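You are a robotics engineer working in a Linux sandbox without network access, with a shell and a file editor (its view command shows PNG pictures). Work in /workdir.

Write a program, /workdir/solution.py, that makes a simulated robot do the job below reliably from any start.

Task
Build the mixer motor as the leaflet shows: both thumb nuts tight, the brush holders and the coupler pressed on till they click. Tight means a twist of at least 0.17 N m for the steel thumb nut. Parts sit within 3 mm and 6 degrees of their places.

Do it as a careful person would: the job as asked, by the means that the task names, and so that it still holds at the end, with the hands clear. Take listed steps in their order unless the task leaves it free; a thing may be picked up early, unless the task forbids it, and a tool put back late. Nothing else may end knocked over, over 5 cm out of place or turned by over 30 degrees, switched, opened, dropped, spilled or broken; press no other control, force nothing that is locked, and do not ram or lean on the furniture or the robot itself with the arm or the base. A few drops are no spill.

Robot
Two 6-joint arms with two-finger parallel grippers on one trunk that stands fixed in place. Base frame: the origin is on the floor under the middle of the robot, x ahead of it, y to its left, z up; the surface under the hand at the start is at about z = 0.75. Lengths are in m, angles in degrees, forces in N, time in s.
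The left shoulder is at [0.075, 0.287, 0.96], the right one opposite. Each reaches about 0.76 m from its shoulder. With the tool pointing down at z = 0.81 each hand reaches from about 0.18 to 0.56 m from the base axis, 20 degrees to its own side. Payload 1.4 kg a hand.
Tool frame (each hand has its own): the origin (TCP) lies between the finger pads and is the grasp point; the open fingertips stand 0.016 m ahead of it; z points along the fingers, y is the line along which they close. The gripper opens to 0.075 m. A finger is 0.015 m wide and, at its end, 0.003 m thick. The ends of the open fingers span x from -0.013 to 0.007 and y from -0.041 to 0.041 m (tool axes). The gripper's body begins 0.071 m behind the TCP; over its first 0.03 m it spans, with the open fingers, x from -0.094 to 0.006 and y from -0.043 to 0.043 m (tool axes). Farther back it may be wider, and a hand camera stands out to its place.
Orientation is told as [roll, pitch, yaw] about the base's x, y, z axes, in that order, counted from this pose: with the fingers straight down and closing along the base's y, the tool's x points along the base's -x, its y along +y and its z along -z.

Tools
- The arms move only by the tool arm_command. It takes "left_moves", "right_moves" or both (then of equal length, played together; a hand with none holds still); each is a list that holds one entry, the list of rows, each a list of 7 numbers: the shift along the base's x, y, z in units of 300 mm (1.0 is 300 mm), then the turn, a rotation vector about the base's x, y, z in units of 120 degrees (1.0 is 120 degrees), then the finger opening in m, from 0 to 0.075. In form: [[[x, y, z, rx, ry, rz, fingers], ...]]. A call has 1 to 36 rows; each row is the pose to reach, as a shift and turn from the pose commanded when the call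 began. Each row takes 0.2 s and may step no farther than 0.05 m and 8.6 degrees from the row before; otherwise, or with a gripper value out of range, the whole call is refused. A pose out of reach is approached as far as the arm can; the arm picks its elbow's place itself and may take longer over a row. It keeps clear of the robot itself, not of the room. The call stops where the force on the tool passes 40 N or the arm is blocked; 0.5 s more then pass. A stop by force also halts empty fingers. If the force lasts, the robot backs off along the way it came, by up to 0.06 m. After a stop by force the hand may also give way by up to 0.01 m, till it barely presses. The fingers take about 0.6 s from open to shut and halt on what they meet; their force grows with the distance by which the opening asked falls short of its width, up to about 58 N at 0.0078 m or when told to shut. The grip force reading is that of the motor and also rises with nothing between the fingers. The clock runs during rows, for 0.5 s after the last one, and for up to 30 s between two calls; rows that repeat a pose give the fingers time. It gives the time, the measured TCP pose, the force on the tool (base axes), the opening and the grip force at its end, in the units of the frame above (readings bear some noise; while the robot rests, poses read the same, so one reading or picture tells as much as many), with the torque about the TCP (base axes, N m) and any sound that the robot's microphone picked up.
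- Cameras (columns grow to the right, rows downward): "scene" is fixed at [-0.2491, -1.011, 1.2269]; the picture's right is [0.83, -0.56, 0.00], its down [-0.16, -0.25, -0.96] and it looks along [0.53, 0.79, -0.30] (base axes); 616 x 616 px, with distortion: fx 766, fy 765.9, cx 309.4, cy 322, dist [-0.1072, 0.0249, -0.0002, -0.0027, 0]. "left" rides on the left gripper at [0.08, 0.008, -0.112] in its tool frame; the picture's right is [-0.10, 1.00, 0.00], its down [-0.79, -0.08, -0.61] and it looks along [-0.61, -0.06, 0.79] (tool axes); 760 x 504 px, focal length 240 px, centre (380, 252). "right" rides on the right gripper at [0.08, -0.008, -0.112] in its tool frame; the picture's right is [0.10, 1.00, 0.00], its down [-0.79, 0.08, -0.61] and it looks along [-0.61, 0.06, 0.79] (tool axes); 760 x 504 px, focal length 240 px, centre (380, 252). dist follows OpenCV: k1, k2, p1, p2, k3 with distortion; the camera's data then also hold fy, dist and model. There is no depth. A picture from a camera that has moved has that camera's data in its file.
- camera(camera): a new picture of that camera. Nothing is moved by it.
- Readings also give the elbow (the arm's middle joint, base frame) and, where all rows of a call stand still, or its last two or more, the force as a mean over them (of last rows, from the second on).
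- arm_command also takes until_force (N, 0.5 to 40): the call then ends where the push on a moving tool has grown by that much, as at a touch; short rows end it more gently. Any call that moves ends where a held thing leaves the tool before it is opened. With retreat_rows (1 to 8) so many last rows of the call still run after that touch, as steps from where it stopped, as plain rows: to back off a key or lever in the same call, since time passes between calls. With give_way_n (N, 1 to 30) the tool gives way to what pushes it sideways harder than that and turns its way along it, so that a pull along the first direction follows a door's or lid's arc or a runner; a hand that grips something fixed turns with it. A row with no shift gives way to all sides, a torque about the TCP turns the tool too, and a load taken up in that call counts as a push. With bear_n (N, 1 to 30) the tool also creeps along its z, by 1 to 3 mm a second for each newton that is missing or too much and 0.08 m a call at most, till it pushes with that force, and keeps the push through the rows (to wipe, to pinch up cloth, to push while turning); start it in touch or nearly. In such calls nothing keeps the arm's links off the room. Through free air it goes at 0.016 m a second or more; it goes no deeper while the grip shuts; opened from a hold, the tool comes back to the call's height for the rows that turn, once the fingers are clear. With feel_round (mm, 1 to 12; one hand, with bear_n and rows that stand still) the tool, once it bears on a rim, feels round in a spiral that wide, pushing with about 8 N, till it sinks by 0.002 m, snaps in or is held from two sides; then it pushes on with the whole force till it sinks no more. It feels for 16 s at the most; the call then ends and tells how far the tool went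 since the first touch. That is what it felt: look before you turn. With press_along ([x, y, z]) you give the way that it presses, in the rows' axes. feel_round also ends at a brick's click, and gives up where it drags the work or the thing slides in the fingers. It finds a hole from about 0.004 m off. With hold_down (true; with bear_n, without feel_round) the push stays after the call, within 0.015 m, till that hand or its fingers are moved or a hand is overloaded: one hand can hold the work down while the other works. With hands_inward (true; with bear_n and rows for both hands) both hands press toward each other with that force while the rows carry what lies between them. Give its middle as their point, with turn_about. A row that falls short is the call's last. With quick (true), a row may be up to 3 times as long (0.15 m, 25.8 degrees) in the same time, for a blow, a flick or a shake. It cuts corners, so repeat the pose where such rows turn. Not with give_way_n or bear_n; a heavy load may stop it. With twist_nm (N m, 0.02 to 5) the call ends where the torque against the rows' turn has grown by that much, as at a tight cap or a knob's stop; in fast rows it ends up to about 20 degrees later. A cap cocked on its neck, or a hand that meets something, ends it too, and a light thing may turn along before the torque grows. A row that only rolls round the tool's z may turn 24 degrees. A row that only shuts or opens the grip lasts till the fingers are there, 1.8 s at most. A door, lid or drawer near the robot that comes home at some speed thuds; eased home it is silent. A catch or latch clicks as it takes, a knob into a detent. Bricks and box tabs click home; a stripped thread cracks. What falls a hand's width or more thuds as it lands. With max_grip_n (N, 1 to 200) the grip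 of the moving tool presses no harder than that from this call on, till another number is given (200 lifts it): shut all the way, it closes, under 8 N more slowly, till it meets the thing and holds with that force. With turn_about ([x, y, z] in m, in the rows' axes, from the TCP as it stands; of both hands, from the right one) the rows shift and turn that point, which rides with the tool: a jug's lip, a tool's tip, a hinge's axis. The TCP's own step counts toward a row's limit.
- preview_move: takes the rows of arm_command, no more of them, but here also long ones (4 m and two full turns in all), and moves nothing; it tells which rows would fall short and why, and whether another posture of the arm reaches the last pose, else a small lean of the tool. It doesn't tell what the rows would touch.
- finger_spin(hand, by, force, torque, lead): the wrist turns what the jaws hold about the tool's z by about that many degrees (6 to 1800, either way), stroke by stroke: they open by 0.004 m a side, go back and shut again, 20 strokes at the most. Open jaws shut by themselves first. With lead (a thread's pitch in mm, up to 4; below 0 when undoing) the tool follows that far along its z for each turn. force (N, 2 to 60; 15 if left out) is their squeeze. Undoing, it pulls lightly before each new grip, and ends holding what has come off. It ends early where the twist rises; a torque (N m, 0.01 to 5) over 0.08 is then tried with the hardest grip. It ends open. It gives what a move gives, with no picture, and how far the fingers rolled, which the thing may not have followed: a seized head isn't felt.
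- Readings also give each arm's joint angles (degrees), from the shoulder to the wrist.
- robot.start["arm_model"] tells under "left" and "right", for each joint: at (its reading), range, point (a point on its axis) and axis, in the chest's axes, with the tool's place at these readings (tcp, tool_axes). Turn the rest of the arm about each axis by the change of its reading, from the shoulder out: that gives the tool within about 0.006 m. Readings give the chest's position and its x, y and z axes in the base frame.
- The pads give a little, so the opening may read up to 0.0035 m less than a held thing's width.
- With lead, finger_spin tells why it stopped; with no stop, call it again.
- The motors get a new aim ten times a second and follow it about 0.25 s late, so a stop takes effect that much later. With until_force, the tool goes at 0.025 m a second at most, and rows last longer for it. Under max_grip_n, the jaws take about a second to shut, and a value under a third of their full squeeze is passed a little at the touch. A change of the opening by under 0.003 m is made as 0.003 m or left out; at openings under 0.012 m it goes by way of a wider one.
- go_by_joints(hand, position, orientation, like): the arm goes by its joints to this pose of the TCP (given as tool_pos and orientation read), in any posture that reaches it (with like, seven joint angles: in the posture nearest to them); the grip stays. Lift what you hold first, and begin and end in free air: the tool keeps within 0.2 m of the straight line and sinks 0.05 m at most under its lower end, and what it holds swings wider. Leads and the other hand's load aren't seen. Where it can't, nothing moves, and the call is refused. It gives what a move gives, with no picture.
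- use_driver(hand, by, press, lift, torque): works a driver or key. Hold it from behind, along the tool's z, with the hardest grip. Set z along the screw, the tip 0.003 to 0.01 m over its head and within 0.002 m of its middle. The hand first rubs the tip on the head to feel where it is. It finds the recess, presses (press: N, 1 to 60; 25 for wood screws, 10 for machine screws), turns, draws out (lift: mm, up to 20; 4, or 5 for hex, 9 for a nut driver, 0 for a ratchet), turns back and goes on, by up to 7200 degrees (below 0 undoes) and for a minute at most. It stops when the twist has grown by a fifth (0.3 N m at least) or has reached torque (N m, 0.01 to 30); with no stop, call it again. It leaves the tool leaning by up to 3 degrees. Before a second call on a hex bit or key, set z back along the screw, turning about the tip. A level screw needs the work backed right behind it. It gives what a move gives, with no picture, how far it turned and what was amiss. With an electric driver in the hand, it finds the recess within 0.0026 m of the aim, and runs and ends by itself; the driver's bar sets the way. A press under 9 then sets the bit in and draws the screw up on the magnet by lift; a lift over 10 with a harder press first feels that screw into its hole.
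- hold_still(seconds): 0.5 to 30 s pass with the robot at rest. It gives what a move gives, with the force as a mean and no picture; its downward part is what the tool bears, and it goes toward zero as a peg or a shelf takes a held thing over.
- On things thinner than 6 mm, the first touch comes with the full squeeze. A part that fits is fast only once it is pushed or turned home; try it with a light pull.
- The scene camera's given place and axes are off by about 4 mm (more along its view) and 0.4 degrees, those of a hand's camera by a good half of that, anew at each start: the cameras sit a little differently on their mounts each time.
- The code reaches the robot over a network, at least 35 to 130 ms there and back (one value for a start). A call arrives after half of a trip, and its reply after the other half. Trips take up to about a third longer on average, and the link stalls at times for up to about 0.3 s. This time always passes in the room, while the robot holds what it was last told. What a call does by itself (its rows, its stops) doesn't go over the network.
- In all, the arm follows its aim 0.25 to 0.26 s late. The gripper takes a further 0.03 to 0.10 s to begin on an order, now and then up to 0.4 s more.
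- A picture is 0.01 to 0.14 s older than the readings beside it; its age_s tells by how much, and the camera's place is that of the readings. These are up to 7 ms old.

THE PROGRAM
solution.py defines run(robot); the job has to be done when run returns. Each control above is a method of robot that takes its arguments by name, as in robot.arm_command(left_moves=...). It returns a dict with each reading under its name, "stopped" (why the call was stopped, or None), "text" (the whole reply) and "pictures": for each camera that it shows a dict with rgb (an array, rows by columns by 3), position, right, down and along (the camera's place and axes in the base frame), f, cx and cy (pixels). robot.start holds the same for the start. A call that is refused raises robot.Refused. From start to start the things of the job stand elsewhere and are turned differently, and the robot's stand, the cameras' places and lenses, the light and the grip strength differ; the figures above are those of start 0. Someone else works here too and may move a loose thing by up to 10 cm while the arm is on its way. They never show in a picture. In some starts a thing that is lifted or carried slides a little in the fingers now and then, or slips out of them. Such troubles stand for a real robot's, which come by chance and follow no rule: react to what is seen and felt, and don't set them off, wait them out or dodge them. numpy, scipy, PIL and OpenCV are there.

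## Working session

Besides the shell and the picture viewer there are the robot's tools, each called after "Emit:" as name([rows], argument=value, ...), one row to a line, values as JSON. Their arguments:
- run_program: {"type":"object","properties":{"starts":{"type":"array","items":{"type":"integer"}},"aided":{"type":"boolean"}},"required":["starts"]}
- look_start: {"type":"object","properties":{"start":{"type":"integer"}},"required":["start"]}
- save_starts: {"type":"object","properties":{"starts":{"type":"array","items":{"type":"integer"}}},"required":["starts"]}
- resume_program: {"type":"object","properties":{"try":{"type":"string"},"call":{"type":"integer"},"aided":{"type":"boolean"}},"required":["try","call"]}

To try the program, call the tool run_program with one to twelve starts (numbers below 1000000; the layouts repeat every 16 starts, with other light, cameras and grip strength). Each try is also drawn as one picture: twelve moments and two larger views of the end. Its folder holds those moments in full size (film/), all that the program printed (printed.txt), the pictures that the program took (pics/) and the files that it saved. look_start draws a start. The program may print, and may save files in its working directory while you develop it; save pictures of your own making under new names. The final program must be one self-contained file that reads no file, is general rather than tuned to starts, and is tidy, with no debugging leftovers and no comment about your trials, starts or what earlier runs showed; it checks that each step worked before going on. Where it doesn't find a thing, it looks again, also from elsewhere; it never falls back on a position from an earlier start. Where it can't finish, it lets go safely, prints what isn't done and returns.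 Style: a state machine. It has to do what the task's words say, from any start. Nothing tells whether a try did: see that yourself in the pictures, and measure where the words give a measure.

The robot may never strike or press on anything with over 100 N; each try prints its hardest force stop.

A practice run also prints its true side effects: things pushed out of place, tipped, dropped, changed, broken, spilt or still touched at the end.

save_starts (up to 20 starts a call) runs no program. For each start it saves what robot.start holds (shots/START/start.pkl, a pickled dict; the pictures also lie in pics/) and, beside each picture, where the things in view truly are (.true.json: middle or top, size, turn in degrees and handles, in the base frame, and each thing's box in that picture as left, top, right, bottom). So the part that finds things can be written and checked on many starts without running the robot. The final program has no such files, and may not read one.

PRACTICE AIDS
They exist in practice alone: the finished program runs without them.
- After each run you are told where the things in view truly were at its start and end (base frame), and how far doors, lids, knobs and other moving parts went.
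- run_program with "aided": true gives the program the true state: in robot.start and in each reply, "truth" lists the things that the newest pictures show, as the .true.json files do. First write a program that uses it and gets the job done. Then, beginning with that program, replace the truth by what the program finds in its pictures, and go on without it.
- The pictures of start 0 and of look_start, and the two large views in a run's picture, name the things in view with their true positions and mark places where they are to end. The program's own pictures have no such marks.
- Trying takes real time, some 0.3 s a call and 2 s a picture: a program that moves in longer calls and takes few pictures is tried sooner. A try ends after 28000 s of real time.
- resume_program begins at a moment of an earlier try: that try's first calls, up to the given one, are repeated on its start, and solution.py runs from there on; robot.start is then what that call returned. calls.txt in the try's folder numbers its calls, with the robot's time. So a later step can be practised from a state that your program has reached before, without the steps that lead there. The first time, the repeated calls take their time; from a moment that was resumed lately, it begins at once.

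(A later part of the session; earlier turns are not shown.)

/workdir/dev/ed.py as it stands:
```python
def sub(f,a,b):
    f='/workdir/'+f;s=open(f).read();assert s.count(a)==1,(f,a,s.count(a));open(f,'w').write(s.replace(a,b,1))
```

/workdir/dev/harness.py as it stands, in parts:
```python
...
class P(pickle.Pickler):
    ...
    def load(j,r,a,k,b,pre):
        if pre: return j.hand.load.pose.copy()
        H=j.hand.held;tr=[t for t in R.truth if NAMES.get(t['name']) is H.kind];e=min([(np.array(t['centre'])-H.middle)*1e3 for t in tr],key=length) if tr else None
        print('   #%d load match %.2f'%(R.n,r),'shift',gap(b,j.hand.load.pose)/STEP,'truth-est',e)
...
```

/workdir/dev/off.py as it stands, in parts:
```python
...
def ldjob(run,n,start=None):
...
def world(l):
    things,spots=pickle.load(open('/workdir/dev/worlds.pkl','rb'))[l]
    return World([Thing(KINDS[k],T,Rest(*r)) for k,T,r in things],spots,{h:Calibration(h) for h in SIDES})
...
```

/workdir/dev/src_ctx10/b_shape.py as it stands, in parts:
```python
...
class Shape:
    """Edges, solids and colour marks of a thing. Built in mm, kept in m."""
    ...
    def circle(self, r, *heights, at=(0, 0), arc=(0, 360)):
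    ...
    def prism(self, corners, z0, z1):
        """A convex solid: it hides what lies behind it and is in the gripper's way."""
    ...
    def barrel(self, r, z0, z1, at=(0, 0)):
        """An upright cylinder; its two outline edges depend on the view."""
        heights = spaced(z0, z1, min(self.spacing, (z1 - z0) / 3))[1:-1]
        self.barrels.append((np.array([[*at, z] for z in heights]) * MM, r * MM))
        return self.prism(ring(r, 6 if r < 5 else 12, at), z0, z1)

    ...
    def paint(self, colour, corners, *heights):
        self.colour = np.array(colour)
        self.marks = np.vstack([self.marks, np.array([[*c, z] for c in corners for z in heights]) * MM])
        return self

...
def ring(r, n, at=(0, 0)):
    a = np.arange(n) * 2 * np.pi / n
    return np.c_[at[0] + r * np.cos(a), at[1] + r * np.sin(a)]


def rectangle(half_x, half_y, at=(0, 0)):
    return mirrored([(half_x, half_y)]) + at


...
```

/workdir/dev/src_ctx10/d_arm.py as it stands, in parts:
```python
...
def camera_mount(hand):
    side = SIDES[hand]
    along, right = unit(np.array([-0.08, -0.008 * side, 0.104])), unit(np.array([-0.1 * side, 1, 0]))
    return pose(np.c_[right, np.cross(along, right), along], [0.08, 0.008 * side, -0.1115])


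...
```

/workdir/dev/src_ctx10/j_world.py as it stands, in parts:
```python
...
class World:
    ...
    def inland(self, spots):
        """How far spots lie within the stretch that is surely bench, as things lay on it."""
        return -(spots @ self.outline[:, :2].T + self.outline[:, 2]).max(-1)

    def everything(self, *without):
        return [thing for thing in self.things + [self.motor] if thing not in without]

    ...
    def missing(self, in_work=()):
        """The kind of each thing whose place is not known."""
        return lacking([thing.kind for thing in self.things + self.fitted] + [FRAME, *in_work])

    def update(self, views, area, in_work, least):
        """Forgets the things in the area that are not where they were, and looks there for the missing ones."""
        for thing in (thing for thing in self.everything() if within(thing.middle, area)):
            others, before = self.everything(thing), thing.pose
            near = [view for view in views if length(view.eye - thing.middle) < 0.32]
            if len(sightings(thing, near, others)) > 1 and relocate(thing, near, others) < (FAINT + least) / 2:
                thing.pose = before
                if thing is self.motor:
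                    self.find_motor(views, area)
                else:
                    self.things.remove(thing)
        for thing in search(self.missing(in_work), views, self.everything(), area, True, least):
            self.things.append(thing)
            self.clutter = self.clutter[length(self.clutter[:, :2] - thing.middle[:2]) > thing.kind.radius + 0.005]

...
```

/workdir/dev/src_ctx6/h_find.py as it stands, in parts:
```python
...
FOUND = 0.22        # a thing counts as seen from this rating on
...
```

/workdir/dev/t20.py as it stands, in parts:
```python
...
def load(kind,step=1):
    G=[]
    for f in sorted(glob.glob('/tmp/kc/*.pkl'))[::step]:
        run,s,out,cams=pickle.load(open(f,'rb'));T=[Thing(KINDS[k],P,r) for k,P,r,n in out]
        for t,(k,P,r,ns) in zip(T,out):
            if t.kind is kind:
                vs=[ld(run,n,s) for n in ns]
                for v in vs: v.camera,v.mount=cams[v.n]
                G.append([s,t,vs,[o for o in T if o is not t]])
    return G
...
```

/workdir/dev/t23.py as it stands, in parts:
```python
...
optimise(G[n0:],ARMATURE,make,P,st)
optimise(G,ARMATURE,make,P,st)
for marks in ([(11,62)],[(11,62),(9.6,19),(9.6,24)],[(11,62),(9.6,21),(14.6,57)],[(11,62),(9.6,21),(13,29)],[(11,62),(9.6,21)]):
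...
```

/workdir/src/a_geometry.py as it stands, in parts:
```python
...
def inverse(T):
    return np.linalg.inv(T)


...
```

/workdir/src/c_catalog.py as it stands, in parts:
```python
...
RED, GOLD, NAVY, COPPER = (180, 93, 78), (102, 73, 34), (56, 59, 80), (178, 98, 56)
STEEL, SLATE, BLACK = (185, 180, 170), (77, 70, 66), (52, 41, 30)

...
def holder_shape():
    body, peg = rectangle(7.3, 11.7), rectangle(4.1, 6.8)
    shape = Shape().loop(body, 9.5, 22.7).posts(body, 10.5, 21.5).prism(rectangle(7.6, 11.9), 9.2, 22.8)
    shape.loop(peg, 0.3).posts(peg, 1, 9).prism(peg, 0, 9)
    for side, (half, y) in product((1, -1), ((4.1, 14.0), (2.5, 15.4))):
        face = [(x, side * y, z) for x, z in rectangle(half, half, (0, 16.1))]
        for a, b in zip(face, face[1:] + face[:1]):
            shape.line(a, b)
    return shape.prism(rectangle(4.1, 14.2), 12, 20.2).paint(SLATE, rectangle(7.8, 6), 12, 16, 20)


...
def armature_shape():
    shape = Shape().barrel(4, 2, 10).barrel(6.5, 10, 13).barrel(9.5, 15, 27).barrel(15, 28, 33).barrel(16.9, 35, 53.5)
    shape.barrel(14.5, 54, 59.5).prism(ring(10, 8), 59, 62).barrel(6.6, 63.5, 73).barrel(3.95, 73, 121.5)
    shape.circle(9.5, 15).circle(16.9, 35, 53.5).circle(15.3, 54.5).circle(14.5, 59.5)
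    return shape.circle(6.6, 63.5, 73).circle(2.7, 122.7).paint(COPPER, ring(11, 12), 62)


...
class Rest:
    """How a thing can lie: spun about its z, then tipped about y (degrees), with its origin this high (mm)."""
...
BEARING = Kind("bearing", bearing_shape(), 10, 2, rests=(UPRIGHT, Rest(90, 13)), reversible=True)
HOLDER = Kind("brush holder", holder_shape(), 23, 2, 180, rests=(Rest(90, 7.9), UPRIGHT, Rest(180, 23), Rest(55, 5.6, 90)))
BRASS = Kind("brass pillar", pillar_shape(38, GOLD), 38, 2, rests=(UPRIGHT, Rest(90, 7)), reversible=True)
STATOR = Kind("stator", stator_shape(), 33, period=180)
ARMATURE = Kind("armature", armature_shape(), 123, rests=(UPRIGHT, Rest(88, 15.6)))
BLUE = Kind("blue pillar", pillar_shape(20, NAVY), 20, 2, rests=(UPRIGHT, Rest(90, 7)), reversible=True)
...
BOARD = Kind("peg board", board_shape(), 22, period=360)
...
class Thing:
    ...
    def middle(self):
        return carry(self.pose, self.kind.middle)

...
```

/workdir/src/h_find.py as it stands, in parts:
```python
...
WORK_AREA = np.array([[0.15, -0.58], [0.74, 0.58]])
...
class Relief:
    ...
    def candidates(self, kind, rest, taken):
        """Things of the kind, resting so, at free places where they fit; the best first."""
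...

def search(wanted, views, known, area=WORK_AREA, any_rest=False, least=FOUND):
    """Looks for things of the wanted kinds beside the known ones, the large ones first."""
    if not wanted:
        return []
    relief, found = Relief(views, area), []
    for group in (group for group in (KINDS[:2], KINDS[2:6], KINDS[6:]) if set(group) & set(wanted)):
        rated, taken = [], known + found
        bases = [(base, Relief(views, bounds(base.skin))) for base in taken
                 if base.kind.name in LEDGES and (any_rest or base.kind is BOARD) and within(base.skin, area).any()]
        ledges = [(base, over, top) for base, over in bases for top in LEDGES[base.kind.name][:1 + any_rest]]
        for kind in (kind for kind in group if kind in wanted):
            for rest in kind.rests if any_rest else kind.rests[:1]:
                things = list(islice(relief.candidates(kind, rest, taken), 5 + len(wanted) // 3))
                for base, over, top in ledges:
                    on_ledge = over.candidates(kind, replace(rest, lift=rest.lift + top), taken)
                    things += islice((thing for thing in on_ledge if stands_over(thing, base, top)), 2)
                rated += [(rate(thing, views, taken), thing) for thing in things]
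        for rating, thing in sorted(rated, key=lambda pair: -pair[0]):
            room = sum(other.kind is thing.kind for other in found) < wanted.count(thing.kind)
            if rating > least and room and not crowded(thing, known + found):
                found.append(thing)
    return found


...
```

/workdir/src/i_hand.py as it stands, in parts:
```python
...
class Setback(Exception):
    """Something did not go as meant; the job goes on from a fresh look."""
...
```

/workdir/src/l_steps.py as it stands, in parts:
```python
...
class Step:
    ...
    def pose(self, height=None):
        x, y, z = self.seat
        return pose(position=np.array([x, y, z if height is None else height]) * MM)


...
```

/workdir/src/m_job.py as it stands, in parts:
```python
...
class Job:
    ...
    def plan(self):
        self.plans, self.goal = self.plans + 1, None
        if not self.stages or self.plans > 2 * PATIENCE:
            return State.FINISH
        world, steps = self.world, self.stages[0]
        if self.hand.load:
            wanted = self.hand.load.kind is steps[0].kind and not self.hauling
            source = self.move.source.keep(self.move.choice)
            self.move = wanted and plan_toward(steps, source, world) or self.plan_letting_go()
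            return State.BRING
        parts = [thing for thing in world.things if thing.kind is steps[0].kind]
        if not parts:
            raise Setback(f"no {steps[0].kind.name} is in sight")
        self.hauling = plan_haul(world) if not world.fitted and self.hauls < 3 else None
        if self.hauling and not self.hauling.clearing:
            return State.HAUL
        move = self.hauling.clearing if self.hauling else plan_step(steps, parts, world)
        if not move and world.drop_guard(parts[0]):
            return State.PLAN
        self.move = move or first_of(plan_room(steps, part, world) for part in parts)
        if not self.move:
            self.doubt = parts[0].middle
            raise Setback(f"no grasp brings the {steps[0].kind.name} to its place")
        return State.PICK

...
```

View /tmp/a.png

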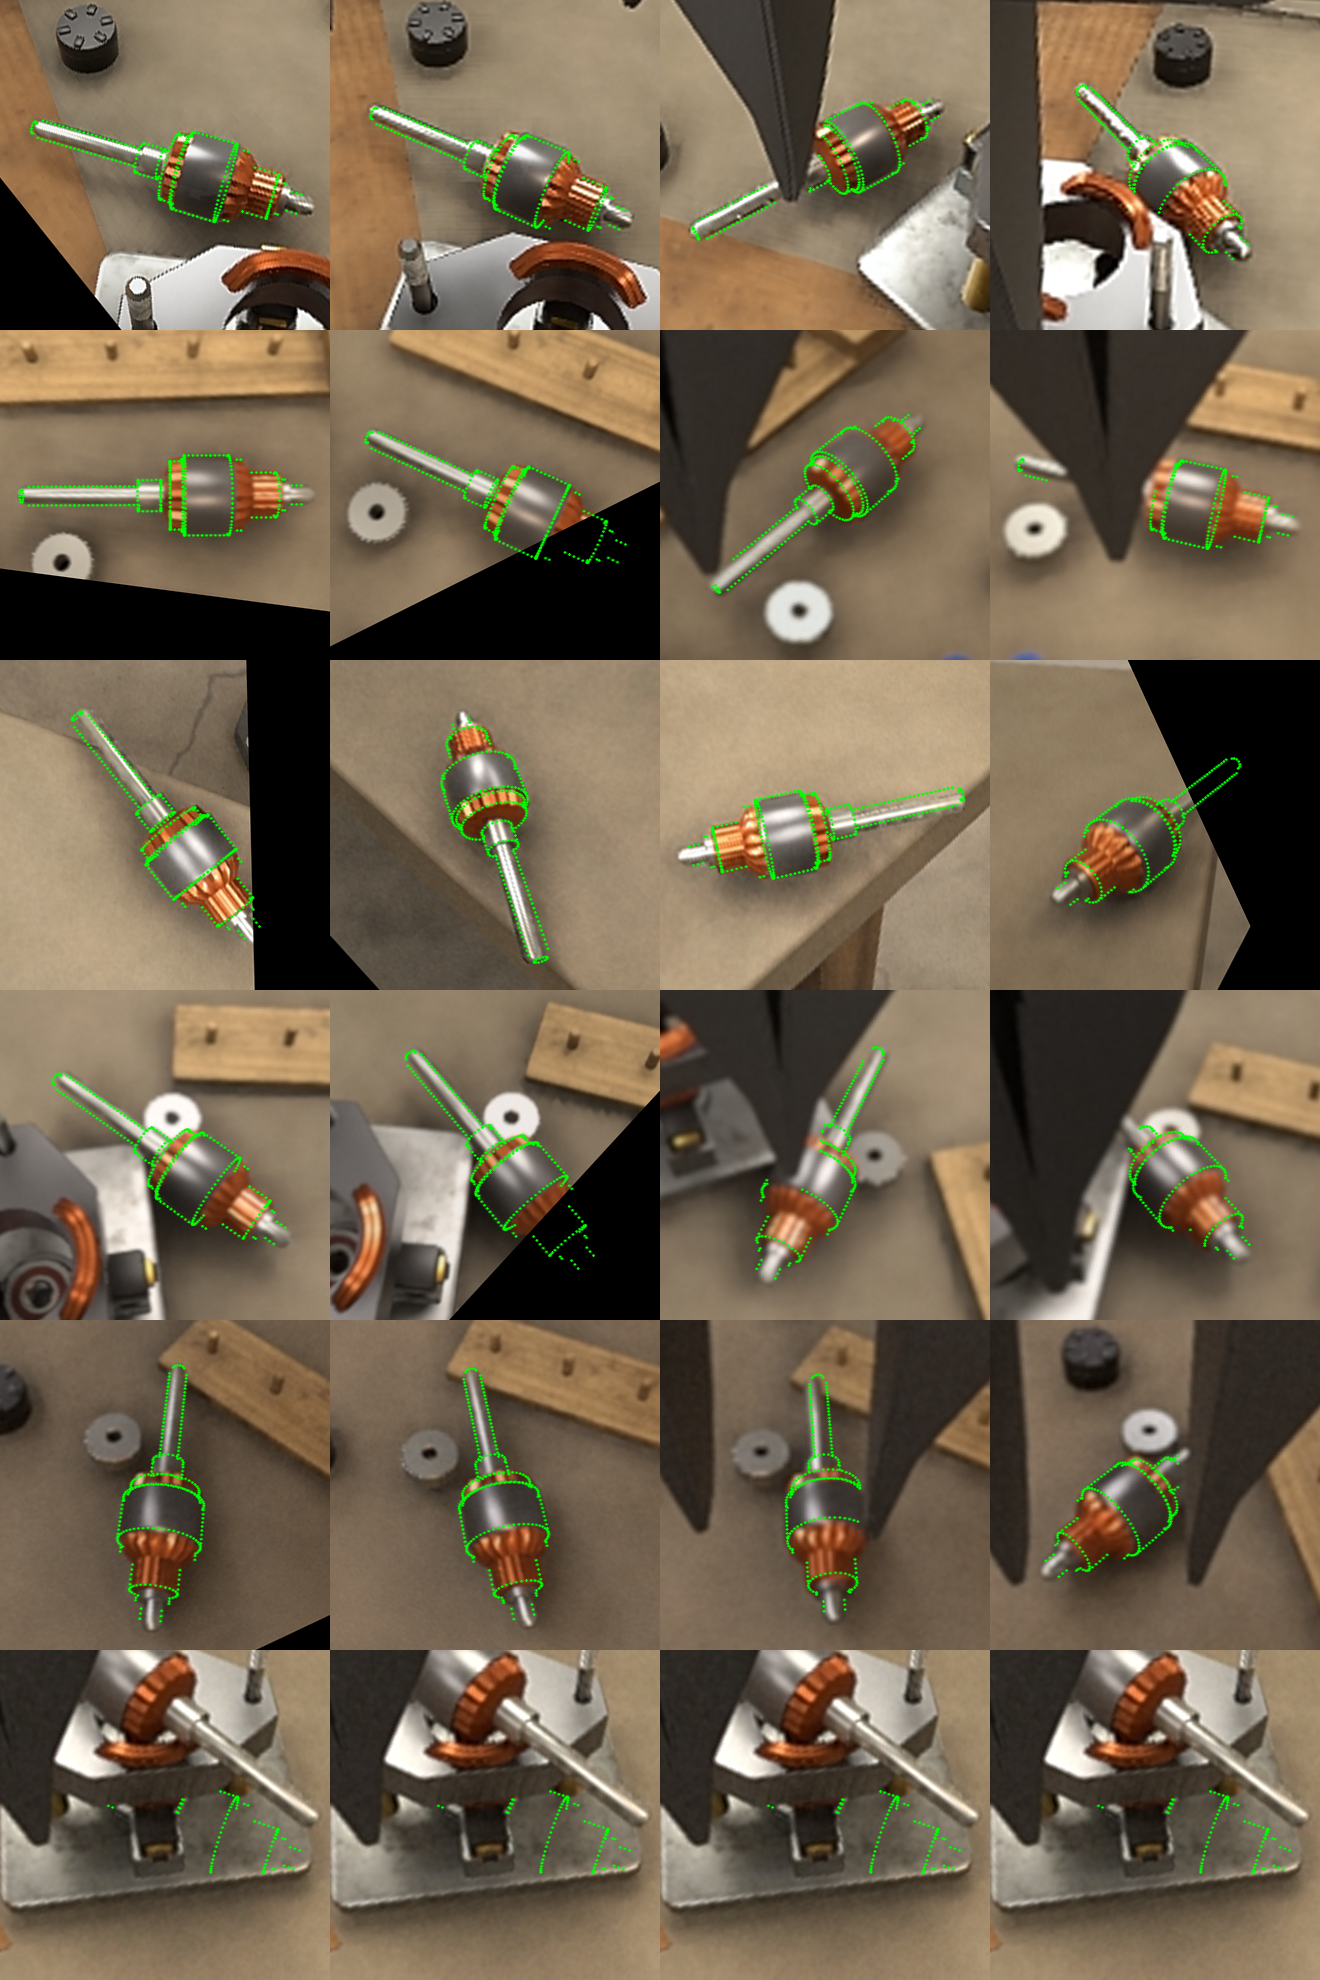

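```bash
cd /workdir/dev; sed -i 's/T=\[Thing(KINDS\[k\],P,r) for/T=[Thing(KINDS[k],P,Rest(*r) if isinstance(r,tuple) else r) for/' t20.py; sed -i '/^optimise(G\[n0:\]/d' t23.py; sed -i 's/^optimise(G,/optimise(G+G[n0:],/' t23.py; python3 t23.py
```

```text
old [0.24 0.25 0.25 0.29 0.43 0.57]
start [0.24 0.24 0.26 0.29 0.44 0.57]
{'tl': 4, 'cr': 9.7, 'cz': 15, 'lr': 15, 'lz': 28, 'R': 16.9, 'z0': 35, 'z1': 53.5, 'wr': 14.5, 'wz': 59.5, 'kr': 6.6, 'k0': 63.0, 'k1': 73, 'sr': 3.75, 'tr': 2.7, 'wc': 15.3, 'wcz': 54.5} 0.341 [0.28 0.28 0.28 0.31 0.44 0.56]
{'tl': 4, 'cr': 9.7, 'cz': 15, 'lr': 15, 'lz': 28, 'R': 16.9, 'z0': 35, 'z1': 53.5, 'wr': 14.5, 'wz': 59.5, 'kr': 6.6, 'k0': 63.0, 'k1': 73, 'sr': 3.75, 'tr': 2.7, 'wc': 15.3, 'wcz': 54.5} 0.340 [0.28 0.28 0.28 0.31 0.44 0.57]
[(11, 62)] [0.73 0.73 0.78 0.79] [0.38 0.44 0.45 0.27 0.33]
[(11, 62), (9.6, 19), (9.6, 24)] [0.66 0.7  0.73 0.74] [0.61 0.72 0.71 0.62 0.51]
[(11, 62), (9.6, 21), (14.6, 57)] [0.71 0.72 0.77 0.79] [0.55 0.73 0.73 0.56 0.57]
[(11, 62), (9.6, 21), (13, 29)] [0.74 0.79 0.79 0.8 ] [0.69 0.58 0.68 0.61 0.57]
[(11, 62), (9.6, 21)] [0.74 0.79 0.79 0.8 ] [0.57 0.61 0.65 0.64 0.58]
0.5026786946839841 5.166212284917037 55.137642261808274 [0.02 0.82 0.57] [406.8  103.91 761.74] 0.248753925260193
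```

View /tmp/a.png

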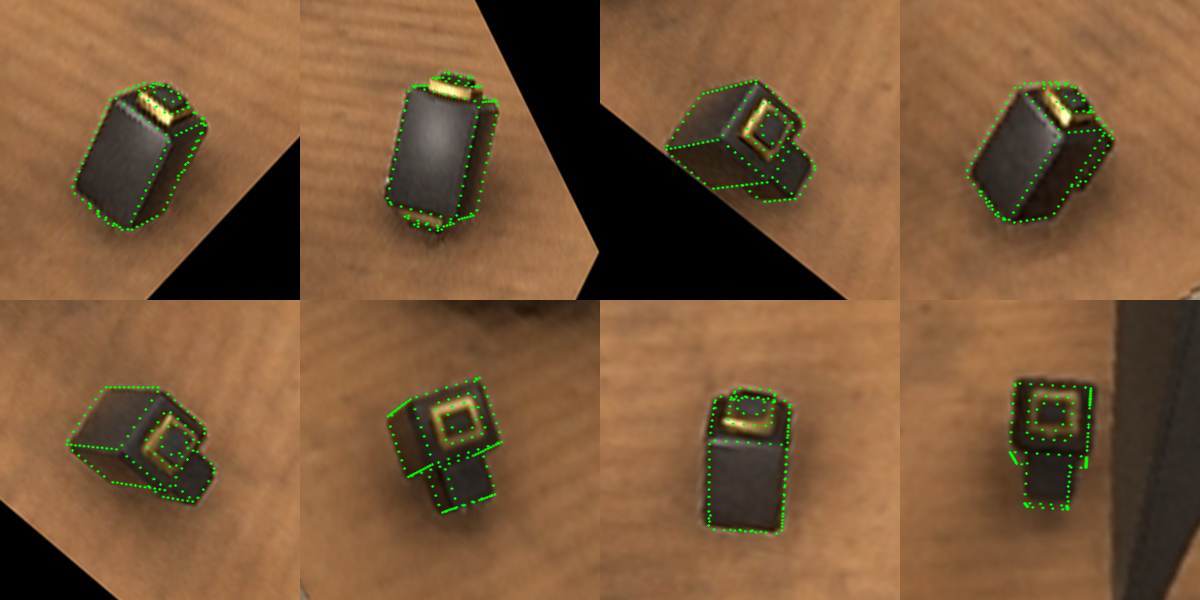

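```bash
cd /workdir/dev; python3 - <<'E'
from ed import sub
sub('src/c_catalog.py','Rest(88, 15.6)','Rest(90, 17.3)')
sub('src/c_catalog.py','Rest(55, 5.6, 90)','Rest(55, 5.3, 90)')
sub('src/c_catalog.py','''    shape = Shape().barrel(4, 2, 10).barrel(6.5, 10, 13).barrel(9.5, 15, 27).barrel(15, 28, 33).barrel(16.9, 35, 53.5)
    shape.barrel(14.5, 54, 59.5).prism(ring(10, 8), 59, 62).barrel(6.6, 63.5, 73).barrel(3.95, 73, 121.5)
    shape.circle(9.5, 15).circle(16.9, 35, 53.5).circle(15.3, 54.5).circle(14.5, 59.5)
    return shape.circle(6.6, 63.5, 73).circle(2.7, 122.7).paint(COPPER, ring(11, 12), 62)
''','''    shape = Shape().barrel(3.8, 2, 10).barrel(6.5, 10, 13).barrel(9.7, 15, 27).barrel(15, 28, 33)
    shape.barrel(16.9, 34.5, 53.5).barrel(14.5, 54, 59.5).prism(ring(10, 8), 59, 62).barrel(6.5, 63, 73)
    shape.barrel(3.75, 73, 121.5).circle(9.7, 15).circle(16.9, 34.5, 53.5).circle(15.3, 54.5).circle(14.5, 59.5)
    shape.circle(6.5, 63, 73).circle(2.7, 122.7)
    return shape.paint(COPPER, ring(11, 12), 62).paint(COPPER, ring(9.7, 12), 21).paint(COPPER, ring(13, 12), 28)
''')
sub('src/c_catalog.py','(77, 70, 66)','(66, 58, 53)')
sub('src/c_catalog.py','''    return shape.prism(rectangle(4.1, 14.2), 12, 20.2).paint(SLATE, rectangle(7.8, 6), 12, 16, 20)''','''    shape.prism(rectangle(4.1, 14.2), 12, 20.2)
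    return shape.paint(SLATE, rectangle(7.8, 6), 12, 16, 20).paint(SLATE, rectangle(3, 6), 23)''')
sub('src/h_find.py','''def search(wanted, views, known, area=WORK_AREA, any_rest=False, least=FOUND):''','''def search(wanted, views, known, area=WORK_AREA, any_rest=False, least=FOUND, plausible=None):''')
sub('src/h_find.py','''                things = list(islice(relief.candidates(kind, rest, taken), 5 + len(wanted) // 3))''','''                things = list(islice(filter(plausible, relief.candidates(kind, rest, taken)), 5 + len(wanted) // 3))''')
sub('src/j_world.py','''        for thing in search(self.missing(in_work), views, self.everything(), area, True, least):''','''        for thing in search(self.missing(in_work), views, self.everything(), area, True, least, self.is_near):''')
sub('src/j_world.py','''    def everything(self, *without):''','''    def is_near(self, thing):
        """Whether a part may have been moved or have rolled this far. What lies beyond belongs to other work."""
        return self.inland(thing.middle[:2]) > -0.14

    def everything(self, *without):''')
sub('src/m_job.py','''        if not parts:
            raise Setback(f"no {steps[0].kind.name} is in sight")
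''','''        if not parts:
            raise Setback(f"no {steps[0].kind.name} is in sight")
        if set(world.missing()) - {BOARD} and not world.fitted and self.setbacks < 2:
            raise Setback("not all parts are in sight")
''')
E
cd ..; awk '/INSERT/{c++} c==2||c==3' runs/037_start87/out.txt | cut -c1-230 | head -120
```

```text
== #175 INSERT t=219 real=258 cpu=36 
   #176 load match 0.49 shift [-0.06 -0.04 -0.24  0.01 -0.08 -0.01] truth-est [ 0.45 -0.66  1.06]
   #176 motor match 0.59 shift [-1.26  1.51 -1.83 -0.09  0.12  0.27] part at [ -1.18 -31.48 124.94]  holder (-1.4 -30.6 z0 125.5) t0 y-180
   #178 arrive miss [ 0.2  -0.35 -0.14  0.19 -0.29 -0.06]
   #179 load match 0.62 shift [-0.06  0.2   0.05  0.    0.04  0.02] truth-est [ 0.97 -0.21  0.93]
   #179 motor match 0.51 shift [-0.7  -0.16  0.93  0.09 -0.05  0.  ] part at [  0.81 -27.96  36.17]  holder (0.5 -26.9 z0 37.5) t1 y-180
   #180 work (0.002,) at [  0.66 -28.01  28.54] miss [-0.47 -0.43 -6.54  0.    0.07 -0.14] F [-0.2 -1.   4.7]
   #181 load match 0.52 shift [ 0.07 -0.13 -0.06  0.01  0.04 -0.02] truth-est [0.27 1.02 1.5 ]
   #181 motor match 0.50 shift [ 1.17 -0.92 -0.24  0.04 -0.03 -0.17] part at [  0.36 -26.48  28.85]  holder (0.4 -25.5 z0 30.5) t0 y-180
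   #182 work (0.002, 0.002, 2) at [  0.37 -26.79  28.35] miss [  0.44  -0.92 -13.35  -0.5   -0.16  -0.41] F [ 0.6 -1.1  6.8]
   #183 push 9 at [ -0.13 -26.09  27.34] miss [ 1.34 -1.2  -6.34 -0.34 -0.03 -0.21] F [ 0.9 -0.8 12.9]
   #184 work () at [  1.01 -26.26  29.13] miss [ 0.34 -1.71 -4.78 -0.56 -0.08 -0.21] F [-0.6 -1.   1.8]
   #187 UNSETTLED look 3
   #187 load match 0.45 shift [-0.01 -0.09  0.02 -0.01  0.02 -0.01] truth-est [ 0.07 -0.29  0.34]
   #187 motor match 0.50 shift [ 0.04  0.29  0.17 -0.09 -0.12  0.21] part at [  0.48 -26.54  28.77]  holder (-0.3 -26.2 z0 29.5) t1 y-180
   #188 work () at [ -0.5  -26.7   31.92] miss [ 0.97 -0.51  3.09 -0.27 -0.52 -0.01] F [-0.6 -1.  -0.9]
   #189 load match 0.48 shift [ 0.04 -0.05 -0.05 -0.01  0.07  0.  ] truth-est [0.71 0.41 0.15]
   #189 motor match 0.50 shift [-0.39  0.13  0.44  0.03 -0.02 -0.  ] part at [ -0.33 -27.01  31.53]  holder (-0.3 -26.2 z0 32.5) t1 y-180
   #190 work (0.003,) at [  2.61 -27.19  28.35] miss [-0.93 -3.01 -6.35 -0.61 -0.07 -0.11] F [ 0.2 -0.2  3. ]
   #196 UNSETTLED look 6
   #196 load match 0.54 shift [-0.03 -0.04  0.01  0.   -0.04 -0.01] truth-est [-0.51  0.72  1.34]
   #196 motor match 0.50 shift [ 0.7  -0.59 -0.47 -0.05  0.15 -0.16] part at [  2.43 -26.27  28.84]  holder (1.8 -25.4 z0 30.5) t0 y-180
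   #197 work () at [ -1.54 -25.47  30.26] miss [ 2.51 -0.83  4.75 -0.13 -0.64 -0.28] F [-0.1  0.4 -1. ]
   #200 UNSETTLED look 3
   #200 load match 0.52 shift [-0.08  0.15  0.1   0.   -0.02  0.01] truth-est [-0.3   0.57  0.13]
   #200 motor match 0.49 shift [-0.33 -0.03  0.33 -0.02 -0.   -0.04] part at [ -1.11 -25.75  29.72]  holder (-1.8 -24.9 z0 30.5) t1 y-180
   #201 work (0.004,) at [  0.71 -29.51  26.74] miss [-1.35 -1.82 -4.74 -0.63  0.25 -0.21] F [1.2 1.  3. ]
   #202 load match 0.49 shift [ 0.05 -0.03 -0.04  0.01  0.06  0.  ] truth-est [-0.93  1.31  1.06]
   #202 motor match 0.48 shift [ 0.91 -0.64 -0.2   0.03 -0.13 -0.05] part at [  0.49 -28.41  26.96]  holder (-0.2 -27.7 z0 28.5) t0 y-180
   #203 work (0.002, 0.002, 2) at [  0.14 -27.12  25.47] miss [  0.5   -0.5  -10.46  -0.56   0.01  -0.36] F [-0.7 -1.8  4.9]
   #204 push 9 at [ -0.41 -26.89  22.91] miss [ 0.96 -0.57 -1.9  -0.   -0.17  0.03] F [1.3 0.2 9.6]
   #205 arm_command {} None ['heard: snap']
   #205 push 15 at [ -0.97 -27.53  17.54] miss [ 0.94  0.16  3.46  0.28 -0.2   0.03] F [ 0.3  1.  13.2]
   #206 work () at [  0.98 -27.32  19.89] miss [-0.33 -1.06 -5.34 -0.21 -0.09  0.04] F [1.9 0.7 2.6]
   #209 UNSETTLED look 3
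   #209 load match 0.49 shift [-0.   -0.08 -0.04 -0.01 -0.03 -0.01] truth-est [ 0.41 -0.33  0.39]
   #209 motor match 0.50 shift [-1.47  1.68 -0.06  0.08  0.08  0.13] part at [  0.42 -28.51  19.75]  holder (-0.2 -27.7 z0 20.5) t0 y-180
== #209 RELEASE t=256 real=318 cpu=37 
   #210 fingers 21.6 -> 22.0 0.2
   #212 motor match 0.55 shift [-0.03 -0.65 -0.35 -0.17  0.18  0.06] part at None None
   #212 FITTED brush holder 1 match 0.53 [-0.3  -0.03  0.15]  holder (-0.2 -27.7 z0 20.5) t0 y-180
   TRUTH frame [0.367, -0.063] 41.0 t0: holder (-0.2 -27.7 z0 20.5) t0 y-180
== #212 PLAN t=259 real=320 cpu=37 
== #212 PICK t=259 real=324 cpu=41 brush holder right pitch 0 pinch 3 cost 16.5 (array([ 0.45, -0.25,  0.76]), (90, 7.9)) -> (array([ 0.3 , -0.43,  0.76]), (90, 7.9))
   #219 UNSETTLED look 6
   #219 SEEN brush holder match 0.60 shift [-0.62 -0.49  0.24  0.01 -0.01  0.33] truth-est [ 0.16  1.04 -0.13]
   #221 arrive miss [-1.77 -0.39 -1.74 -0.13  0.49  0.02]
   #223 arrive miss [ 0.32  0.07 -0.66 -0.01  0.01  0.02]
   #224 fingers 14.0 -> 22.0 43.7
   #224 TAKEN miss [ 0.82 -0.03  0.35 -0.03  0.11  0.02] truth-est [-0.11  0.24 -0.13]
== #225 BRING t=273 real=337 cpu=41 
== #226 SET_DOWN t=277 real=340 cpu=41 
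   #232 UNSETTLED look 6
   #232 load match 0.68 shift [-0.37 -0.47 -0.13  0.01 -0.33 -0.13] truth-est [ 0.24 -0.57  0.15]
   #238 fingers 41.0 -> 40.9 0.0
   #245 UNSETTLED look 6
   #245 SEEN brush holder match 0.63 shift [ 0.37 -0.38  0.43 -0.01  0.02  0.91] truth-est [-0.28 -0.64 -0.33]
== #245 PLAN t=288 real=353 cpu=42 
== #245 PICK t=288 real=354 cpu=43 brush holder right pitch 56 pinch 1 cost 11.8 (array([ 0.3 , -0.43,  0.76]), (90, 7.9)) -> (array([ 0.33, -0.46,  0.76]), (0, 0))
   #247 SEEN brush holder match 0.63 shift [-0.52  0.24 -0.15  0.   -0.02 -1.47] truth-est [ 0.39 -0.62 -0.18]
   #248 arrive miss [ 0.67 -0.39 -0.38 -0.09 -0.17 -0.28]
   #250 arrive miss [-0.31  0.66 -0.53  0.07  0.08 -0.18]
   #251 fingers 21.0 -> 29.7 47.0
   #251 TAKEN miss [-0.41  0.46 -0.63  0.14  0.04 -0.14] truth-est [ 1.51 -0.41 -0.18]
== #252 BRING t=300 real=362 cpu=43 
== #253 SET_DOWN t=304 real=365 cpu=43 
   #259 UNSETTLED look 6
   #259 load match 0.76 shift [-0.12 -0.36 -0.73  0.02 -1.18 -0.05] truth-est [ 1.29 -0.01 -1.31]
   #265 fingers 48.0 -> 47.9 0.1
   #272 UNSETTLED look 6
   #272 SEEN brush holder match 0.77 shift [ 1.03  0.01  0.99 -0.01 -0.01 -0.79] truth-est [ 1.3   0.01 -1.49]
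== #272 PLAN t=316 real=380 cpu=43 
== #272 PICK t=316 real=380 cpu=43 brush holder right pitch 0 pinch 0 cost 1.0 (array([ 0.33, -0.46,  0.76]), (0, 0)) -> (0, 28, 21)
   #274 SEEN brush holder match 0.57 shift [ 1.61 -1.2  -0.94 -0.01  0.01 -0.27] truth-est [-0.31  1.21 -0.55]
   #275 arrive miss [-0.47  0.04 -0.07 -0.04  0.14 -0.2 ]
   #277 arrive miss [-0.85 -0.16 -0.88 -0.17 -0.04 -0.  ]
   #278 fingers 6.6 -> 15.0 41.2
   #278 TAKEN miss [-0.55 -0.16 -0.37 -0.13  0.1   0.  ] truth-est [0.64 0.3  0.45]
== #279 BRING t=326 real=386 cpu=43 
== #280 INSERT t=330 real=389 cpu=43 
   #286 UNSETTLED look 6
   #286 load match 0.55 shift [-0.07  0.1  -0.11  0.   -0.57  0.  ] truth-est [ 0.23 -0.36  0.33]
   #286 motor match 0.59 shift [ 1.13  0.45  0.34  0.21 -0.05 -0.29] part at [ -1.5   29.1  122.82]  holder (-1.3 29.0 z0 123.5) t2 y179; holder (-0.2 -27.7 z0 20.5) t0 y-180
   #287 arrive miss [ 1.3  -1.35 -1.14 -0.32  0.24 -0.05]
   #293 UNSETTLED look 6
   #293 load match 0.53 shift [-0.04  0.13 -0.07  0.01 -0.03  0.02] truth-est [0.7  0.24 0.74]
   #293 motor match 0.54 shift [-0.07 -0.27  0.48 -0.04 -0.    0.14] part at [ 0.27 29.82 37.95]  holder (0.7 29.8 z0 39.5) t1 y-180; holder (-0.2 -27.7 z0 20.5) t0 y-180
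   #294 work (0.002,) at [ 2.11 27.67 28.47] miss [-1.55 -0.99 -6.47 -0.29  0.56  0.09] F [-1.1 -0.7  3.9]
   #300 UNSETTLED look 6
   #300 load match 0.49 shift [ 0.08 -0.08  0.03  0.    0.08 -0.02] truth-est [-0.13  0.64  1.35]
   #300 motor match 0.53 shift [ 0.65 -0.89 -0.32  0.05  0.02 -0.13] part at [ 2.22 28.72 28.64]  holder (2.3 28.5 z0 30.5) t1 y-180; holder (-0.2 -27.7 z0 20.5) t0 y-180
   #301 work () at [-2.66 27.32 30.87] miss [ 1.5   1.89  4.14  0.72 -0.16 -0.05] F [ 0.   0.2 -1.3]
   #307 UNSETTLED look 6
   #307 load match 0.53 shift [ 0.06 -0.1  -0.02 -0.    0.1  -0.01] truth-est [-0.91  1.66 -0.2 ]
   #307 motor match 0.53 shift [ 0.17 -0.27  0.8  -0.04  0.04 -0.14] part at [-2.37 27.39 30.38]  holder (-2.0 28.2 z0 31.5) t2 y-180; holder (-0.2 -27.7 z0 20.5) t0 y-180
   #308 work (0.003,) at [ 0.85 25.93 27.81] miss [-2.32 -0.35 -5.8   0.06  0.65 -0.11] F [-1.3 -1.2  3. ]
   #314 UNSETTLED look 6
   #314 load match 0.53 shift [-0.07 -0.08  0.04 -0.03 -0.08 -0.02] truth-est [-1.02  1.4   1.32]
   #314 motor match 0.52 shift [-0.02  0.17 -0.7   0.13 -0.02  0.06] part at [ 1.   26.25 28.52]  holder (0.9 27.0 z0 30.5) t1 y-180; holder (-0.2 -27.7 z0 20.5) t0 y-180
   #315 work () at [-2.17 25.95 31.72] miss [ 0.31  2.54  3.3   0.87 -0.01 -0.06] F [ 0.6  0.2 -1.5]
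   #321 UNSETTLED look 6
   #321 load match 0.51 shift [ 0.04 -0.03 -0.02 -0.    0.06  0.  ] truth-est [-0.08  0.45  0.11]
   #321 motor match 0.52 shift [-0.19  0.05  0.49 -0.07  0.04 -0.1 ] part at [-1.98 25.74 31.25]  holder (-1.8 25.4 z0 32.5) t1 y-180; holder (-0.2 -27.7 z0 20.5) t0 y-180
   #322 work (0.004,) at [ 1.33 26.8  28.14] miss [-3.19 -0.8  -6.13 -0.07  0.72 -0.06] F [0.4 0.1 4.1]
   #328 UNSETTLED look 6
   #328 load match 0.50 shift [-0.08  0.11  0.07  0.01  0.01  0.01] truth-est [-0.63  0.68  0.29]
   #328 motor match 0.52 shift [-0.05  0.45 -0.37  0.04 -0.    0.12] part at [ 1.03 26.52 28.43]  holder (0.9 27.0 z0 29.5) t0 y-180; holder (-0.2 -27.7 z0 20.5) t0 y-180
   #329 work (0.002, 0.002, 2) at [ 0.95 26.52 27.64] miss [ -1.32   0.5  -12.62   0.05   0.8    0.16] F [-1.3 -1.8  6.5]
   #330 push 9 at [ 0.27 27.14 26.57] miss [-0.63  0.38 -5.56  0.21  0.29  0.17] F [-0.6 -0.6 11.9]
   #331 push 15 at [-0.48 27.12 25.68] miss [-0.05  0.78 -4.67  0.43  0.34 -0.04] F [-1.3  0.6 17.3]
   #332 push 21 at [-0.94 27.3  24.8 ] miss [ 0.34  0.88 -3.79  0.55  0.19 -0.23] F [-1.7  0.2 22.9]
   #333 push 27 at [-4.43 28.09 21.09] miss [ 3.17  2.28 -0.07  1.12 -0.5  -0.33] F [-1.7  0.5 27. ]
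   #334 push 33 at [-6.46 29.83 15.72] miss [ 5.53  2.31  5.29  1.05 -1.2  -1.01] F [-0.7  1.9 31.4]
   #335 work () at [ 0.13 28.79 24.34] miss [  0.61  -0.77 -11.62   0.22   0.43  -0.44] F [-2.1 -0.1  5.5]
   #341 UNSETTLED look 6
   #341 load match 0.29 shift [-0.12 -0.21 -0.32 -0.01  0.27 -0.01] truth-est [-0.46  0.22  3.16]
   #341 motor match 0.53 shift [ 0.55 -0.99 -0.38 -0.06 -0.05 -0.11] part at [ 0.43 30.05 24.98]  holder (0.1 29.1 z0 28.5) t11 y-179; holder (-0.2 -27.7 z0 20.5) t0 y-180
   #342 work () at [-1.97 25.82 31.37] miss [ 0.09  2.54  3.64  0.81  0.01 -0.04] F [-0.2  0.  -1. ]
   #348 UNSETTLED look 6
   #348 load match 0.39 shift [-0.05  0.14  0.05  0.01 -0.14  0.  ] truth-est [ 0.51 -0.11  2.82]
```

```bash
cd /workdir; for d in runs/03[27]_start*; do echo -n "$(basename $d):$(grep -c 'UNSETTLED look 6' $d/out.txt)/$(grep -c 'UNSETTLED' $d/out.txt) "; done; echo; ls runs/037_start87/pics | head -5; cd dev; cat > t16.py <<'E'
from off import *
import json
for s in (87,86):
  d=f'/workdir/runs/037_start{s}/'
  for h in SIDES:
    fs=sorted(glob.glob(d+f'pics/*_{h}*.json'));fs=[f for f in fs if 'true' not in f]
    L=[]
    for f in fs[:400:12]:
        j=json.load(open(f));n=int(os.path.basename(f).split('_')[0]);L.append((n,j))
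    print(s,h,len(fs),list(L[0][1].keys()) if L else None,[os.path.basename(f) for f in fs[:3]])
  j=ldjob('037',100,s);print({h:x.lens*1e3 for h,x in j.hands.items()})
E
python3 t16.py
```

```text
032_start72:47/57 032_start73:30/41 032_start74:20/29 032_start75:33/51 032_start76:33/43 032_start77:21/36 032_start78:35/41 032_start79:50/75 037_start80:18/28 037_start81:13/39 037_start82:24/30 037_start83:59/66 037_start84:15/21 037_start85:77/87 037_start86:48/63 037_start87:96/112 
000_left.json
000_left.png
000_right.json
000_right.png
000_scene.json
87 left 86 ['position', 'right', 'down', 'along', 'f', 'cx', 'cy', 'age_s'] ['000_left.json', '005_left.json', '007_left.json']
87 right 327 ['position', 'right', 'down', 'along', 'f', 'cx', 'cy', 'age_s'] ['000_right.json', '057_right.json', '060_right.json']
{'left': array([  80.13,    7.17, -112.25]), 'right': array([  80.31,   -7.39, -110.66])}
86 left 133 ['position', 'right', 'down', 'along', 'f', 'cx', 'cy', 'age_s'] ['000_left.json', '005_left.json', '007_left.json']
86 right 161 ['position', 'right', 'down', 'along', 'f', 'cx', 'cy', 'age_s'] ['000_right.json', '056_right.json', '058_right.json']
{'left': array([  79.81,    6.96, -111.96]), 'right': array([  80.22,   -7.81, -110.74])}
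```

```bash
cd /workdir/dev; cat > t16.py <<'E'
from off import *
import json
for s in (87,84):
  d=f'/workdir/runs/037_start{s}/';M=pickle.load(open(d+'moves.pkl','rb'))
  for h in SIDES:
    fs=sorted(glob.glob(d+f'pics/*_{h}.json'),key=lambda f:int(os.path.basename(f).split('_')[0]));R=[]
    for f in fs[1:]:
        j=json.load(open(f));n=int(os.path.basename(f).split('_')[0]);m=[x for x in M if x['hand']==h and x['n']<=n]
        if not m: continue
        m=m[-1];C=pose(np.c_[j['right'],j['down'],j['along']],j['position']);g=gap(camera_mount(h),inverse(m['r'])@C)/STEP
        R.append(np.r_[n,n-m['n'],g,m['w']*1e3,m['load'] is not None])
    R=np.array(R);print(s,h,len(R),'mean',R[:,2:8].mean(0),'sd',R[:,2:8].std(0),'median',np.median(R[:,2:8],0))
    if h=='right' and s==87: print(R[60:80])
E
python3 t16.py; sed -n 170,176p ../runs/037_start87/calls.txt | cut -c1-200
```

```text
87 left 85 mean [  34.44 -202.95   44.71    2.97    3.09    5.31] sd [128.56 298.3   59.09   8.13  12.27  55.51] median [  66.19 -170.     40.74    5.05    2.85  -10.28]
87 right 326 mean [-16.32  40.32  12.24  -1.65   0.2  -12.04] sd [110.36 138.99  68.53  14.03  12.14  78.54] median [-1.55  0.59 -0.67 -0.28  0.02 -0.09]
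[[ 244.      1.    207.26  -18.24   -5.13   -0.88    0.66  -45.31   40.9     0.  ]
 [ 246.      0.     10.12  292.34   29.07  -15.13  -31.32   44.02   40.9     0.  ]
 [ 255.      0.    -97.69   61.01  -12.54   28.33   44.91   55.34   29.7     1.  ]
 [ 257.      0.    -97.48   61.24  -12.64   28.34   44.93   55.3    29.7     1.  ]
 [ 259.      0.    -97.48   61.24  -12.64   28.34   44.93   55.3    29.7     1.  ]
 [ 269.      1.    -95.2    59.42  -12.35   27.83   44.62   55.7    47.9     0.  ]
 [ 271.      1.    -95.42   59.22  -12.09   27.86   44.6    55.8    47.9     0.  ]
 [ 273.      0.   -125.95  103.77   22.3     0.36    1.78  149.35   47.9     0.  ]
 [ 276.      0.    -59.53   51.86  -42.77  -16.29   31.46   56.42   33.9     0.  ]
 [ 284.      0.    100.05  272.88  183.22  -76.45   -5.82 -152.3    15.      1.  ]
 [ 286.      0.    100.29  273.21  183.2   -76.42   -5.87 -152.23   15.      1.  ]
 [ 288.      1.    100.88  272.92   96.55  -76.16   -6.79 -152.53   15.      1.  ]
 [ 298.      0.     97.91  274.91   87.59  -73.84   -7.55 -153.68   15.      1.  ]
 [ 300.      0.     97.74  274.64   87.7   -73.87   -7.51 -153.74   15.      1.  ]
 [ 302.      1.     96.33  270.78   95.98  -73.26   -5.91 -153.53   15.      1.  ]
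 [ 305.      0.    231.86  366.76  -12.21    0.92    1.88  101.74   15.      1.  ]
 [ 313.      1.     -2.85   -1.88  -92.58   -0.8    -0.74    0.11   15.      1.  ]
 [ 315.      0.     -2.47   -1.    -89.3     0.21   -0.95    0.1    15.      1.  ]
 [ 317.      0.     -2.61   -0.99  -89.3     0.21   -0.95    0.1    15.      1.  ]
 [ 320.      1.     -4.92    0.25   -5.02    0.76   -0.7     0.02   15.      1.  ]]
84 left 160 mean [-82.88 -85.05  28.18   1.28  -2.86   7.69] sd [151.03 190.66 125.96  15.03  16.46  59.92] median [-82.03 -83.26  41.34   0.38  -4.74  12.58]
84 right 108 mean [-19.1  162.92  33.8   -1.95  -5.24 -35.55] sd [119.7  206.61 111.79  16.56  13.72  76.72] median [  2.68 199.1   54.56  -3.87  -4.05 -29.6 ]
170 211.7 s arm_command
171 212.8 s arm_command
172 213.6 s arm_command
173 214.6 s arm_command
174 215.7 s arm_command
175 218.7 s arm_command
176 218.7 s camera
```

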